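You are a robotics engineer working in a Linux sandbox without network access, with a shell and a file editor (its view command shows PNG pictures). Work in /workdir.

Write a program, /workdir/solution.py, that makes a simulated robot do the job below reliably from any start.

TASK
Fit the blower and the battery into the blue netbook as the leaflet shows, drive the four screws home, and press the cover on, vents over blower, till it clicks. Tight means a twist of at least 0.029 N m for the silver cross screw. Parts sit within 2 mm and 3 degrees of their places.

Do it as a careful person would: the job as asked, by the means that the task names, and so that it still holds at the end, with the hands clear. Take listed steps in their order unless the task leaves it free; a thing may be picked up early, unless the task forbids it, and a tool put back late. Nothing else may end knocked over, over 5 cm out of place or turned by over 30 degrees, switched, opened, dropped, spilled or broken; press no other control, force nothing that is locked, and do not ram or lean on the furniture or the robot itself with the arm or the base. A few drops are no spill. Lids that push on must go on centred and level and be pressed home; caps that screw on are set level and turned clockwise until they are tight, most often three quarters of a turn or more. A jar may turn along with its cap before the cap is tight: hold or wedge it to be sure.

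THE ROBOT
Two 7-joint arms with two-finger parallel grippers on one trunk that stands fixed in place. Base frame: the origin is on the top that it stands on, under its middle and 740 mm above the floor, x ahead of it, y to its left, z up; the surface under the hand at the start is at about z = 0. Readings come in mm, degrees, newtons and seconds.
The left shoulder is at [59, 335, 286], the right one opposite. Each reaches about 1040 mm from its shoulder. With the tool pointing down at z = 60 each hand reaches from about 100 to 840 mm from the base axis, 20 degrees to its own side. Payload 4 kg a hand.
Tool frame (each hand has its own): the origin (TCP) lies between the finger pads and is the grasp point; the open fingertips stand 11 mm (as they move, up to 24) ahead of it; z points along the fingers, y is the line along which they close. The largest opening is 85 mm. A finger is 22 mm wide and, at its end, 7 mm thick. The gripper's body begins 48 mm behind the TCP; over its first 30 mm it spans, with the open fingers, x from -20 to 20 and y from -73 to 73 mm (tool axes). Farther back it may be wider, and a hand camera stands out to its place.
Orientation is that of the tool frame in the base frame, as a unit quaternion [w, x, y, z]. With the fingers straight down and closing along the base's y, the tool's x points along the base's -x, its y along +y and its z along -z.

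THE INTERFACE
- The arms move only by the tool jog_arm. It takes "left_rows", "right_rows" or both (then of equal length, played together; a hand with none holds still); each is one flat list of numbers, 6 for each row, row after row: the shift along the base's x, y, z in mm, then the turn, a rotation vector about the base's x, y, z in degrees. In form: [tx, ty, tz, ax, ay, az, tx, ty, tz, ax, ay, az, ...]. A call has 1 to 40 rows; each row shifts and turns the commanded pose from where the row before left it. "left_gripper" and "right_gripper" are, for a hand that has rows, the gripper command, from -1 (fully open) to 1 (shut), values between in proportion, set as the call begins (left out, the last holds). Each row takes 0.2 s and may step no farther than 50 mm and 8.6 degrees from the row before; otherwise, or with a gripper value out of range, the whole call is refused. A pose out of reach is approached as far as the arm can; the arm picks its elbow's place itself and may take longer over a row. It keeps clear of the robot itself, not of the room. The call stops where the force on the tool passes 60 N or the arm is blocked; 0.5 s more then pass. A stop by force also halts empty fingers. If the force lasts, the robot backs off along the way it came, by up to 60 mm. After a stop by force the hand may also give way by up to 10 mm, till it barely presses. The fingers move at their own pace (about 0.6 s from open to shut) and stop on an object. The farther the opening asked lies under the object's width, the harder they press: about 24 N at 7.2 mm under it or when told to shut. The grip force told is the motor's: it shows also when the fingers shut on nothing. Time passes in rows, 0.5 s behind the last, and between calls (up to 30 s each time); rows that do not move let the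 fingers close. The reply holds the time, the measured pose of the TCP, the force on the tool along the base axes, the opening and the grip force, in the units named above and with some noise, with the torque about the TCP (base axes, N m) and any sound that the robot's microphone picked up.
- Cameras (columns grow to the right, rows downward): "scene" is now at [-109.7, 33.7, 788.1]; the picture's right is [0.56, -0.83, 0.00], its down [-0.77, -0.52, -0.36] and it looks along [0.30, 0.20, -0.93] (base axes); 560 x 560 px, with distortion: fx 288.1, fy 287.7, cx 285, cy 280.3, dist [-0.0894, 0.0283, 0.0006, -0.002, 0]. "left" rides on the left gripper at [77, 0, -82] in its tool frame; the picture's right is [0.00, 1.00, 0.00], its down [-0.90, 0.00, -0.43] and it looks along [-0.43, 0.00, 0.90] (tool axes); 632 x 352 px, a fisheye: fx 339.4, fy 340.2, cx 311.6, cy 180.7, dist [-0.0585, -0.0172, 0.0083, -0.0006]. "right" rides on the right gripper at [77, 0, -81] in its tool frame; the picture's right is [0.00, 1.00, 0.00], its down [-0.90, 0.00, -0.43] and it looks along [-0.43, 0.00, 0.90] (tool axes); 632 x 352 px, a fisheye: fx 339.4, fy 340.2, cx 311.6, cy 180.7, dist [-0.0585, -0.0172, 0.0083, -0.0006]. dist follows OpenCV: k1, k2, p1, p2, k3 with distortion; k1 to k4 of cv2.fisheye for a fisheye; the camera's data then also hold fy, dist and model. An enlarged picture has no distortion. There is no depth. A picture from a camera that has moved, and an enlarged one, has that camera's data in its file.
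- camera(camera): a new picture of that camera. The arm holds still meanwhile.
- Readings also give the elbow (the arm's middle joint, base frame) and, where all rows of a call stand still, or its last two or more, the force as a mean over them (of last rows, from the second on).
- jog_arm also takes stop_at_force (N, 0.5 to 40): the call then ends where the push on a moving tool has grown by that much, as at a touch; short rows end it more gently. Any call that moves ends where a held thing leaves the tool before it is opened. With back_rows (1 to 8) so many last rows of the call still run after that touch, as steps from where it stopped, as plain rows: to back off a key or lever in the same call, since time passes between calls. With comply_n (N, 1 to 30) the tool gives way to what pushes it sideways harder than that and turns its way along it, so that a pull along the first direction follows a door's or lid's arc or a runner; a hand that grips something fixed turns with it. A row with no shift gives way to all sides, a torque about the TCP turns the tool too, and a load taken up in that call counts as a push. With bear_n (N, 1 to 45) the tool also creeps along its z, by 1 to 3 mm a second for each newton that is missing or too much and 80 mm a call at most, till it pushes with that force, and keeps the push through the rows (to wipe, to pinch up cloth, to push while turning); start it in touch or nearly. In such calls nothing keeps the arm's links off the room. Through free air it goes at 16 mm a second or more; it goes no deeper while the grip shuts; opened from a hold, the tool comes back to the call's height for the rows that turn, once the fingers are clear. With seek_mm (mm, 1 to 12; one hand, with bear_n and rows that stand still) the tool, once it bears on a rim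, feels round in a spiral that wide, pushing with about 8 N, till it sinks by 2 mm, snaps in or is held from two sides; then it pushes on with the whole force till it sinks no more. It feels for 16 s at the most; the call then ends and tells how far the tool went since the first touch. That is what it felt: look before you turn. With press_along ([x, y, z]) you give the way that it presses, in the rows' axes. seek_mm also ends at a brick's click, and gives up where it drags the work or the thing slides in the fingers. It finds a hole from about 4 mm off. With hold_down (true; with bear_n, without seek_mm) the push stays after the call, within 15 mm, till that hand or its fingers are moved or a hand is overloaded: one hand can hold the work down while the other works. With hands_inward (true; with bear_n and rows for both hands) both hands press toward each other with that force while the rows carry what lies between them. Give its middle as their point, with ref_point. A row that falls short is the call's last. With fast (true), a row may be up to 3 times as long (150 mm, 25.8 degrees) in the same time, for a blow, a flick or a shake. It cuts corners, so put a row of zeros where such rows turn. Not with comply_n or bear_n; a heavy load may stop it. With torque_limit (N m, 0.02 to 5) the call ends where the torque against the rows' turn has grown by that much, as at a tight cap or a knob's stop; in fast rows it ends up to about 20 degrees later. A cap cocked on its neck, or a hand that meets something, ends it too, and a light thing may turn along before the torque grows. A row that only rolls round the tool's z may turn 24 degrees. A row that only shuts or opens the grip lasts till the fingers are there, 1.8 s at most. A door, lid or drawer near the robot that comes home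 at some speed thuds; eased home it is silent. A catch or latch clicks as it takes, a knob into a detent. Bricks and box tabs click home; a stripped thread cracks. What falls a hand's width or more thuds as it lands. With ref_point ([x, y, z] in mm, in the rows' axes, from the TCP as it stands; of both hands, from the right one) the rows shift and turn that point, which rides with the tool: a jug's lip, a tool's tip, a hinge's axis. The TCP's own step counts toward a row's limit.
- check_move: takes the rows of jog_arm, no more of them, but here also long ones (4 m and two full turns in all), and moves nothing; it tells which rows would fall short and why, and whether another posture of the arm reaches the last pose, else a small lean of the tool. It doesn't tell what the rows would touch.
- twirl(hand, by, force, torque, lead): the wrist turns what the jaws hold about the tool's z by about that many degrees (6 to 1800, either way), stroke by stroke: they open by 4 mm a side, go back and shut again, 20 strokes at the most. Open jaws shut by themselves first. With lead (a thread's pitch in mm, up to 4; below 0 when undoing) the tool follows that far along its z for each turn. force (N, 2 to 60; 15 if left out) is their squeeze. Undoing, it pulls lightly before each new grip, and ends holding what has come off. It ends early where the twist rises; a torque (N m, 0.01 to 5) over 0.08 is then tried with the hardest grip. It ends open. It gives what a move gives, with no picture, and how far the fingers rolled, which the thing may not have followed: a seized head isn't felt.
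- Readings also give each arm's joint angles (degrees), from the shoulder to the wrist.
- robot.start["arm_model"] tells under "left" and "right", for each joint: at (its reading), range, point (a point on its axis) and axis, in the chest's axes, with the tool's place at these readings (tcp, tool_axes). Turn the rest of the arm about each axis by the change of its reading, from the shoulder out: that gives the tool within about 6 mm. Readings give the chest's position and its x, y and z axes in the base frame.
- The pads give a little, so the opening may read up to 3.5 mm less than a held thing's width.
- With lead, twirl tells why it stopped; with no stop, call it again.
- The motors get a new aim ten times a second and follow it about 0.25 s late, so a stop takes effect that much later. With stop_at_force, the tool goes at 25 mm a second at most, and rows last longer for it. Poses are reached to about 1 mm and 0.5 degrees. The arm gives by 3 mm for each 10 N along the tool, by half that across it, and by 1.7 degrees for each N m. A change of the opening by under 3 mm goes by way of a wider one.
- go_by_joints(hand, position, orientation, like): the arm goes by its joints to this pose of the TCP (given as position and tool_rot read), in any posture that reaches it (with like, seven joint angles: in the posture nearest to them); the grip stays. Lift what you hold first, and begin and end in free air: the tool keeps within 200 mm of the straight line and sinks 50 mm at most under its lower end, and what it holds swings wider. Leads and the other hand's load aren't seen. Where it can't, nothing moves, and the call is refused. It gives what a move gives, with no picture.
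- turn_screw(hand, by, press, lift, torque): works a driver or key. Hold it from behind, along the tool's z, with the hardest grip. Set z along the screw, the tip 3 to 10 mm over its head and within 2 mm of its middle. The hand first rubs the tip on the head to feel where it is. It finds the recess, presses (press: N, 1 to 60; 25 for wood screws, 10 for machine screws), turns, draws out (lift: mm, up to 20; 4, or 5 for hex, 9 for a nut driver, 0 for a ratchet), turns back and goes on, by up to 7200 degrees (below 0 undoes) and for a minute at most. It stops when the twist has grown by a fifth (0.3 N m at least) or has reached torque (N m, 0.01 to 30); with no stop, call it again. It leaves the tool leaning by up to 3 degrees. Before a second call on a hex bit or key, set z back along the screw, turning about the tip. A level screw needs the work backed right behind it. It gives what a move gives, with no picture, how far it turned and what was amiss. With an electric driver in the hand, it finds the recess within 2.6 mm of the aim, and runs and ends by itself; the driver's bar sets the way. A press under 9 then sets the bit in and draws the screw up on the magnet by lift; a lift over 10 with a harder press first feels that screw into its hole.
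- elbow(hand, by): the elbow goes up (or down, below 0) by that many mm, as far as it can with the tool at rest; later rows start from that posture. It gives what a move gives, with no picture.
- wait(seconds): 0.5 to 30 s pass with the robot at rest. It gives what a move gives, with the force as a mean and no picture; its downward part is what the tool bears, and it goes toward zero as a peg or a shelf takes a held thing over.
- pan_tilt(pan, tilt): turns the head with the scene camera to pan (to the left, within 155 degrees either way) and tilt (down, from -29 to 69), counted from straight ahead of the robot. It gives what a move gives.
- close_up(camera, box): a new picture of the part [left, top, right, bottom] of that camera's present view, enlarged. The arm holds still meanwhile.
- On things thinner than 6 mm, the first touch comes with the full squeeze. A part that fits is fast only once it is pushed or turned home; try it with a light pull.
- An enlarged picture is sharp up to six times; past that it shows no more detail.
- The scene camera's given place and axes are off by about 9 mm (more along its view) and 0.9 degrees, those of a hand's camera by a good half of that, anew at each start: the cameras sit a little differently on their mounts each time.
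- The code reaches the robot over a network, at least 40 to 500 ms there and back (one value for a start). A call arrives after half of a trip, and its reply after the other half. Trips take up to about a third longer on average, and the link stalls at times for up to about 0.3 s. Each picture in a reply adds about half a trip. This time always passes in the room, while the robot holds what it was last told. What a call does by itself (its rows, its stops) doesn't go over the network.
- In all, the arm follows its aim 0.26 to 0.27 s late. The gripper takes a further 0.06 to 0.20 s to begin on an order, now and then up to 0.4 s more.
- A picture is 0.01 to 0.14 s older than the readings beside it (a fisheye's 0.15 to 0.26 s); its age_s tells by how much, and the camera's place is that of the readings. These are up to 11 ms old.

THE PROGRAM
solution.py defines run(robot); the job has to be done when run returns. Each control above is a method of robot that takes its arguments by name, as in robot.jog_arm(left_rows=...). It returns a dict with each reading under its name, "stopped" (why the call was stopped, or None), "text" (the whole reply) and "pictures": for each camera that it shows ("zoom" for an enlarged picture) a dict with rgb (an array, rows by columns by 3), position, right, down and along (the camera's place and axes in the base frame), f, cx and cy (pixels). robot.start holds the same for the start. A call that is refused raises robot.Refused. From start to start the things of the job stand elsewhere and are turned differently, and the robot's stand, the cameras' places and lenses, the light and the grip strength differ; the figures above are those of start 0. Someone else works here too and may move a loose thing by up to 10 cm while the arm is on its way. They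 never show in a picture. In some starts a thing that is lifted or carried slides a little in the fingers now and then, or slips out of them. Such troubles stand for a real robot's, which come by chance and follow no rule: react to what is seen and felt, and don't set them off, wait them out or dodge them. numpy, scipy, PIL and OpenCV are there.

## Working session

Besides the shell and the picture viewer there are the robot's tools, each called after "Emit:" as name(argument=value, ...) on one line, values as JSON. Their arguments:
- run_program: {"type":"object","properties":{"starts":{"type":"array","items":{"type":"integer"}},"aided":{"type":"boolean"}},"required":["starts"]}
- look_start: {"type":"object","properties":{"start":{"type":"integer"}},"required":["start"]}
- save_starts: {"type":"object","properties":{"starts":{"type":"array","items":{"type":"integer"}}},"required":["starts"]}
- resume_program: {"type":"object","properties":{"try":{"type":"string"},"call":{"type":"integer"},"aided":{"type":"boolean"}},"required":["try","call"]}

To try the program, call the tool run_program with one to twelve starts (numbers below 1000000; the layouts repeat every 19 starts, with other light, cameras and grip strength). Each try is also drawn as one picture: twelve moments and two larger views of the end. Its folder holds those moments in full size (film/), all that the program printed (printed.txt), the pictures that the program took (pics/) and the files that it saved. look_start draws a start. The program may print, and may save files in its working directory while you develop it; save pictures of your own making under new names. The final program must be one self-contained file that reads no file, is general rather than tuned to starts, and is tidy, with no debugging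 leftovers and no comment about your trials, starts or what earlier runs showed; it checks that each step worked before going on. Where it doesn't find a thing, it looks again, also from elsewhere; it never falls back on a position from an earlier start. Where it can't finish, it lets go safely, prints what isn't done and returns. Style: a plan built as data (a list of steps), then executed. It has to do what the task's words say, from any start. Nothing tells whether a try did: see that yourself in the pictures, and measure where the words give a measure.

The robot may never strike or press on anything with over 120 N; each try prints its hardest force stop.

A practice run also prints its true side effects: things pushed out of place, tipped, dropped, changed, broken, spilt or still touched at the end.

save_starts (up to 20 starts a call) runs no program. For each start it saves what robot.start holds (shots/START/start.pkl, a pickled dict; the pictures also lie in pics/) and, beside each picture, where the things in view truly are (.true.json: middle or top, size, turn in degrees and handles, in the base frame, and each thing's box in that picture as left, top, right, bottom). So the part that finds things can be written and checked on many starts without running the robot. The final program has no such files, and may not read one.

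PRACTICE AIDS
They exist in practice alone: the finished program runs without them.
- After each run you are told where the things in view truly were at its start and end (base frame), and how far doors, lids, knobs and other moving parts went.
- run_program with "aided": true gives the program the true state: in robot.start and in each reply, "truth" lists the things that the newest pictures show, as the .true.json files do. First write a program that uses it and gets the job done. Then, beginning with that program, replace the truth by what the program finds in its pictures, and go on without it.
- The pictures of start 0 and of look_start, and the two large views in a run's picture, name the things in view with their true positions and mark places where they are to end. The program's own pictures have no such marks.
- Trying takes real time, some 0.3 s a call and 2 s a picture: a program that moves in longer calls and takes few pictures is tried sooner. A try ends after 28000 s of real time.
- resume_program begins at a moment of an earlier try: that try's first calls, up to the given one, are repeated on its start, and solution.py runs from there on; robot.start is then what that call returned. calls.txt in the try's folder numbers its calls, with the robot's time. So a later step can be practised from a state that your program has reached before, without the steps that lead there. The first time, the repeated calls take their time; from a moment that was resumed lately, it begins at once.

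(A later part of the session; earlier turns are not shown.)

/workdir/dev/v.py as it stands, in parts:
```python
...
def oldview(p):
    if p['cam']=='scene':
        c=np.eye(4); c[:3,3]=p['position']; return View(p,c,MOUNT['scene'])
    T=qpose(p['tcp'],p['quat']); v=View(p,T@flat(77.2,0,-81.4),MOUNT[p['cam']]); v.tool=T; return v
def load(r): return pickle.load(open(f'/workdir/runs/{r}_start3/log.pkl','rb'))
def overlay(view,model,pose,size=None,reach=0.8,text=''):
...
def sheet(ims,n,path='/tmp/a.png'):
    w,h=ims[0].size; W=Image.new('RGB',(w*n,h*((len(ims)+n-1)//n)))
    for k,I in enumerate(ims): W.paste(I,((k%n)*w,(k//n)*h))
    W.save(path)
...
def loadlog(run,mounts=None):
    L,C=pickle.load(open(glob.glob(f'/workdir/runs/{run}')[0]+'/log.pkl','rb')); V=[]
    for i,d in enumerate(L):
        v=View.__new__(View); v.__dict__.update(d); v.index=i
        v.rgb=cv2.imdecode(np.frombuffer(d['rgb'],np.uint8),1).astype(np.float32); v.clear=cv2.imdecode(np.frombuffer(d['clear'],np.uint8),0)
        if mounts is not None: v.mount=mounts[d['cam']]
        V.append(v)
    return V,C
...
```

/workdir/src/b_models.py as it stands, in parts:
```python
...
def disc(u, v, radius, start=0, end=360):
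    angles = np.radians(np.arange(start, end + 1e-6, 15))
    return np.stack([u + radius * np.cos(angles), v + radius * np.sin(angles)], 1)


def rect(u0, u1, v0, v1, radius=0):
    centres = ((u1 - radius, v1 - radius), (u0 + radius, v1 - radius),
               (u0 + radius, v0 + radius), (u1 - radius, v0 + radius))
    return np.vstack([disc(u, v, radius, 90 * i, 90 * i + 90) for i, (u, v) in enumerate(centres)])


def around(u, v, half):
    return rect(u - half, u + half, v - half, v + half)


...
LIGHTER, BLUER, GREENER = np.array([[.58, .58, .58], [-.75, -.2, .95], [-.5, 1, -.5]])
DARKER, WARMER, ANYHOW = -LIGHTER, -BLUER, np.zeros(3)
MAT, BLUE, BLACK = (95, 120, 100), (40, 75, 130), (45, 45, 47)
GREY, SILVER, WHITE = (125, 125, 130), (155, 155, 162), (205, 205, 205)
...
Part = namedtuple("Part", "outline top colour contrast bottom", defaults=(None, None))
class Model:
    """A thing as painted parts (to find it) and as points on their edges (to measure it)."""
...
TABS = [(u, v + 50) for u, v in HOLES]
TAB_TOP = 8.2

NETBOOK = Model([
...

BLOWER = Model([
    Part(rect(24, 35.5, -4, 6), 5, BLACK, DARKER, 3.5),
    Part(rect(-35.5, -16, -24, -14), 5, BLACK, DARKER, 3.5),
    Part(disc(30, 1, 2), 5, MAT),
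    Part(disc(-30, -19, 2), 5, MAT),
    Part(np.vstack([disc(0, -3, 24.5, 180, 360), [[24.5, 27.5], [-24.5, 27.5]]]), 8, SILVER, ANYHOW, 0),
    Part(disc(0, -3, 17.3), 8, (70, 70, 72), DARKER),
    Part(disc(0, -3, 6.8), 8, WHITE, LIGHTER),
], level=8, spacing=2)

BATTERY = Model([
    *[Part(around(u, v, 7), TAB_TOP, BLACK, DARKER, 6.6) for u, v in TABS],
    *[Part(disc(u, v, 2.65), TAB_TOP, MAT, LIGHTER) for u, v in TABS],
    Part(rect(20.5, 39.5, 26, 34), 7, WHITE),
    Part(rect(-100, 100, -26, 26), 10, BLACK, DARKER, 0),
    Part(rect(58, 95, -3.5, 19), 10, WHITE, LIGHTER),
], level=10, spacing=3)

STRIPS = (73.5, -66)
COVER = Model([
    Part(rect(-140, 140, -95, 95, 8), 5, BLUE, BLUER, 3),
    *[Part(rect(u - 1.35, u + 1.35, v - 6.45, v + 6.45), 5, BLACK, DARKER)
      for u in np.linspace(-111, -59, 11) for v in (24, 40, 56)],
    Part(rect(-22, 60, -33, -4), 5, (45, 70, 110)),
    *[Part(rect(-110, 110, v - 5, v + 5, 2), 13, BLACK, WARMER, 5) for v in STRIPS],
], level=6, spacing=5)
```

```bash
cd /workdir; cat dev/hooks.py dev/x1.py dev/v.py dev/data.py dev/mock.py
```

```text
# ======== development hooks ========
import pickle as _pk, atexit as _ae
LOG=[]
_look=Camera.look
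def _logged(self,point,radius):
    v=_look(self,point,radius)
    if v is not None:
        d=dict(rgb=v.rgb.astype(np.uint8),f=v.f,centre=v.centre,carrier=v.carrier,aim=v.aim,mount=v.mount.copy(),clear=v.clear,cam=self.name,
               t=self.link.now['t'],point=np.array(point,float),radius=radius,tag=TAG[0],truth=TRUTH[0])
        if self.name!='scene': d.update(tool=self.pose,opening=self.opening)
        LOG.append(d); v.index=len(LOG)-1
    return v
Camera.look=_logged
TAG=['']; TRUTH=[None]; CALLS=[]
_call=Link.call
def _called(self,control,**a):
    r=_call(self,control,**a)
    if r.get('truth'): TRUTH[0]=r['truth']
    CALLS.append((control,a,{k:v for k,v in r.items() if k not in('pictures','truth','arm_model')},TAG[0]))
    return r
Link.call=_called
def dump():
    for d in LOG:
        if not isinstance(d['rgb'],bytes):
            d['rgb']=cv2.imencode('.png',d['rgb'])[1].tobytes(); d['clear']=cv2.imencode('.png',d['clear'])[1].tobytes()
    _pk.dump((LOG,CALLS),open('log.pkl','wb'))
def show(T): return np.round(np.r_[T[:3,3],yaw_of(T),tilt_of(T)],1).tolist()

def truth_room(T,room):
    room['table']=[box(flat(),(-2000,2000),(-2000,2000),(-100,0))]; room['trunk']=TRUNK
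    for i,t in enumerate(T):
        P=flat(*t['centre'][:2],0,t['yaw']); a,b,c=np.array(t['size'])/2
        if t['name']=='leaflet': room[t['name']+str(i)]=[box(P@frame((0,-b,0),(-19,0,0)),(-a,a),(0,200),(-100,290))]
        else: room[t['name']+str(i)]=[box(P,(-a,a),(-b,b),(0,t['foot_top_z'][1]))]
def looks(hand,P,dist,yaws,pitch,ahead):
    ax=frame(turn=(0,-ahead,0))[:3,2]
    out=[]
    for y in yaws:
        R=flat(yaw=y)@DOWN@frame(turn=(0,pitch,0)); R[:3,3]=np.array(P)-R[:3,:3]@(hand.eye[:3,3]+dist*ax); out.append(R)
    return out
def run(robot):
    link=Link(robot); hands={}; room={}
    for s in('left','right'): hands[s]=Hand(link,s,hands,room)
    head=Head(link,'scene',hands); T=robot.start['truth']; truth_room(T,room)
    th=lambda n:[t for t in T if t['name']==n]
    def views(h,tag,P,radius,specs):
        TAG[0]=tag
        for dist,j7,pitch,ahead in specs:
            poses=looks(h,P,dist,range(0,360,10),pitch,ahead)
            cost=np.abs(h.linkage.solve(poses,0)[0][:,6]-j7)*0.3
            st=h.stance(poses,h.opening,cost)
            if st.posture is None: print('none',tag,dist,j7); continue
            t=link.now['t']
            try: h.travel(st)
            except Trouble as e: print(tag,e); continue
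            print(tag,np.round(st.posture),round(st.score),'dt',round(link.now['t']-t),np.round(h.pose[:3,3]-st.pose[:3,3],1),np.abs(h.posture-st.posture).max().round(1))
            for r in radius: h.look(P,r)
    try:
        for h in hands.values(): h.park()
        head.face(0,69)
        nb=th('blue netbook')[0]['centre']; h=hands['right']
        views(h,'nb',nb,(170,),[(200,120,0,20),(280,40,25,25),(200,-40,-15,15),(230,-120,35,15)])
        N=flat(nb[0],nb[1],0,-90)
        for uv in ((-85,35),(85,45),(-85,-50),(85,-50)):
            views(h,'nb',apply(N,(*uv,12)),(70,),[(160,-100,0,25),(160,0,25,25),(160,100,-5,25)][::1 if uv[0]<0 else -1])
        views(h,'battery',th('flat netbook battery')[0]['centre'],(130,60),[(200,-120,0,20),(230,-40,25,25),(180,40,-10,20),(200,120,25,25)])
        views(h,'blower',th('netbook blower')[0]['centre'],(50,),[(150,120,0,20),(200,40,25,25),(140,-40,-10,20),(150,-120,25,25)])
        views(h,'driver',np.array(th('green cross screwdriver')[0]['centre']),(90,),[(230,-120,0,25),(250,-40,25,25),(230,40,-15,25),(230,120,10,25)])
        for k,t in enumerate(th('silver cross screw')[:3]):
            views(h,'screw',t['centre'],(120,15),[(220,60,0,5),(150,-30,0,28)])
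        views(h,'pole',(0,0,70),(150,),[(260,0,-20,25),(260,90,-10,25),(300,-60,0,40)])
        views(h,'pole',(-70,0,400),(450,),[(450,0,-50,25),(450,90,-50,25)])
        h.park(); h=hands['left']
        views(h,'nb',nb,(170,),[(200,-120,0,20),(280,-40,25,25),(200,40,-15,15),(230,120,35,15)])
        views(h,'cover',th('blue netbook cover')[0]['centre'],(170,),[(230,120,0,20),(280,40,25,25),(200,-40,-15,15),(230,-120,35,15)])
        views(h,'pole',(0,0,70),(150,),[(260,0,-20,25),(260,90,-10,25),(300,-60,0,40)])
    finally: dump()
import sys,pickle,glob,numpy as np,cv2,time
from PIL import Image,ImageDraw
for f in sorted(glob.glob('/workdir/src/[a-y]_*.py')): exec(compile(open(f).read(),f,'exec'))
np.set_printoptions(precision=2,suppress=True,linewidth=170)
def qpose(p,q):
    T=np.eye(4); T[:3,:3]=Rotation.from_quat([q[1],q[2],q[3],q[0]]).as_matrix(); T[:3,3]=p; return T
MOUNT={'left':np.zeros(6),'right':np.zeros(6),'scene':np.zeros(6)}
def oldview(p):
    if p['cam']=='scene':
        c=np.eye(4); c[:3,3]=p['position']; return View(p,c,MOUNT['scene'])
    T=qpose(p['tcp'],p['quat']); v=View(p,T@flat(77.2,0,-81.4),MOUNT[p['cam']]); v.tool=T; return v
def load(r): return pickle.load(open(f'/workdir/runs/{r}_start3/log.pkl','rb'))
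def overlay(view,model,pose,size=None,reach=0.8,text=''):
    im=(255*(view.rgb/255)**0.7); im[view.clear==0]*=(1,0.6,0.6); k=2
    I=Image.fromarray(im.astype(np.uint8)).resize((im.shape[1]*k,)*2,Image.BICUBIC); d=ImageDraw.Draw(I)
    if model is not None:
      m=match_edges(model,pose,view,reach)
      for u,f,o in zip(view.pixels(apply(pose,m.points)),m.found,m.offsets):
        x,y=(u+0.5)*k; d.ellipse([x-2,y-2,x+2,y+2],fill=(0,255,0) if f and abs(o)<1 else (255,0,0))
    if size: I=I.resize((size,size),Image.LANCZOS)
    ImageDraw.Draw(I).text((3,3),text,fill=(255,255,0))
    return I
def sheet(ims,n,path='/tmp/a.png'):
    w,h=ims[0].size; W=Image.new('RGB',(w*n,h*((len(ims)+n-1)//n)))
    for k,I in enumerate(ims): W.paste(I,((k%n)*w,(k//n)*h))
    W.save(path)
def show(T): return np.r_[T[:3,3],yaw_of(T),tilt_of(T)]
def loadlog(run,mounts=None):
    L,C=pickle.load(open(glob.glob(f'/workdir/runs/{run}')[0]+'/log.pkl','rb')); V=[]
    for i,d in enumerate(L):
        v=View.__new__(View); v.__dict__.update(d); v.index=i
        v.rgb=cv2.imdecode(np.frombuffer(d['rgb'],np.uint8),1).astype(np.float32); v.clear=cv2.imdecode(np.frombuffer(d['clear'],np.uint8),0)
        if mounts is not None: v.mount=mounts[d['cam']]
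        V.append(v)
    return V,C
def truth_of(V,name):
    T=[]
    for v in V:
        for t in v.truth or []:
            if t['name']==name and not any(np.linalg.norm(np.subtract(t['centre'],u['centre']))<3 for u in T): T.append(t)
    return T
import glob,pickle,json,numpy as np
def survey(s):
    d=[x for x in glob.glob(f'/workdir/runs/02[345]_start{s}')][0]
    L,r,st=pickle.load(open(d+'/log.pkl','rb'))
    T=[]
    for src in [st.get('truth') or []]+[p.get('truth') or [] for p in L]:
        for t in src:
            if not any(t['name']==u['name'] and np.linalg.norm(np.subtract(t['centre'],u['centre']))<4 for u in T): T.append(t)
    return L,r,st,T
"""kinematic mock of the robot, for planning tests"""
import numpy as np
from scipy.spatial.transform import Rotation
from data import survey
import pickle,glob
class Mock:
    class Refused(Exception): pass
    def __init__(s,n,S):
        L,r,st,T=survey(n); s.S=S; s.start=dict(st,truth=T); s.now=dict(st)
        p=pickle.load(open(f'/workdir/shots/{n}/start.pkl','rb')); s.start['pictures']=p['pictures']; s.L=L
        s.link={h:S.Linkage(st['arm_model'][h],np.array(st['chest position'])) for h in('left','right')}
    def rep(s,**k): return dict(s.now,stopped=None,text='',**k)
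    def go_by_joints(s,hand,position,orientation,like):
        s.now['t']+=1+np.abs(np.subtract(like,s.now[hand+'_joint angles'])).max()/20
        s.now.update({hand+'_position':position,hand+'_tool_rot':orientation,hand+'_joint angles':like}); return s.rep()
    def wait(s,seconds): return s.rep()
    def pan_tilt(s,**k): return s.rep()
    def camera(s,camera): return dict(text='',pictures={'scene':[p for p in s.L if p['tag']=='all'][0]})
    def close_up(s,camera,box): return dict(text='',pictures={'zoom':[p for p in s.L if p['tag']=='tile'][0]})
```

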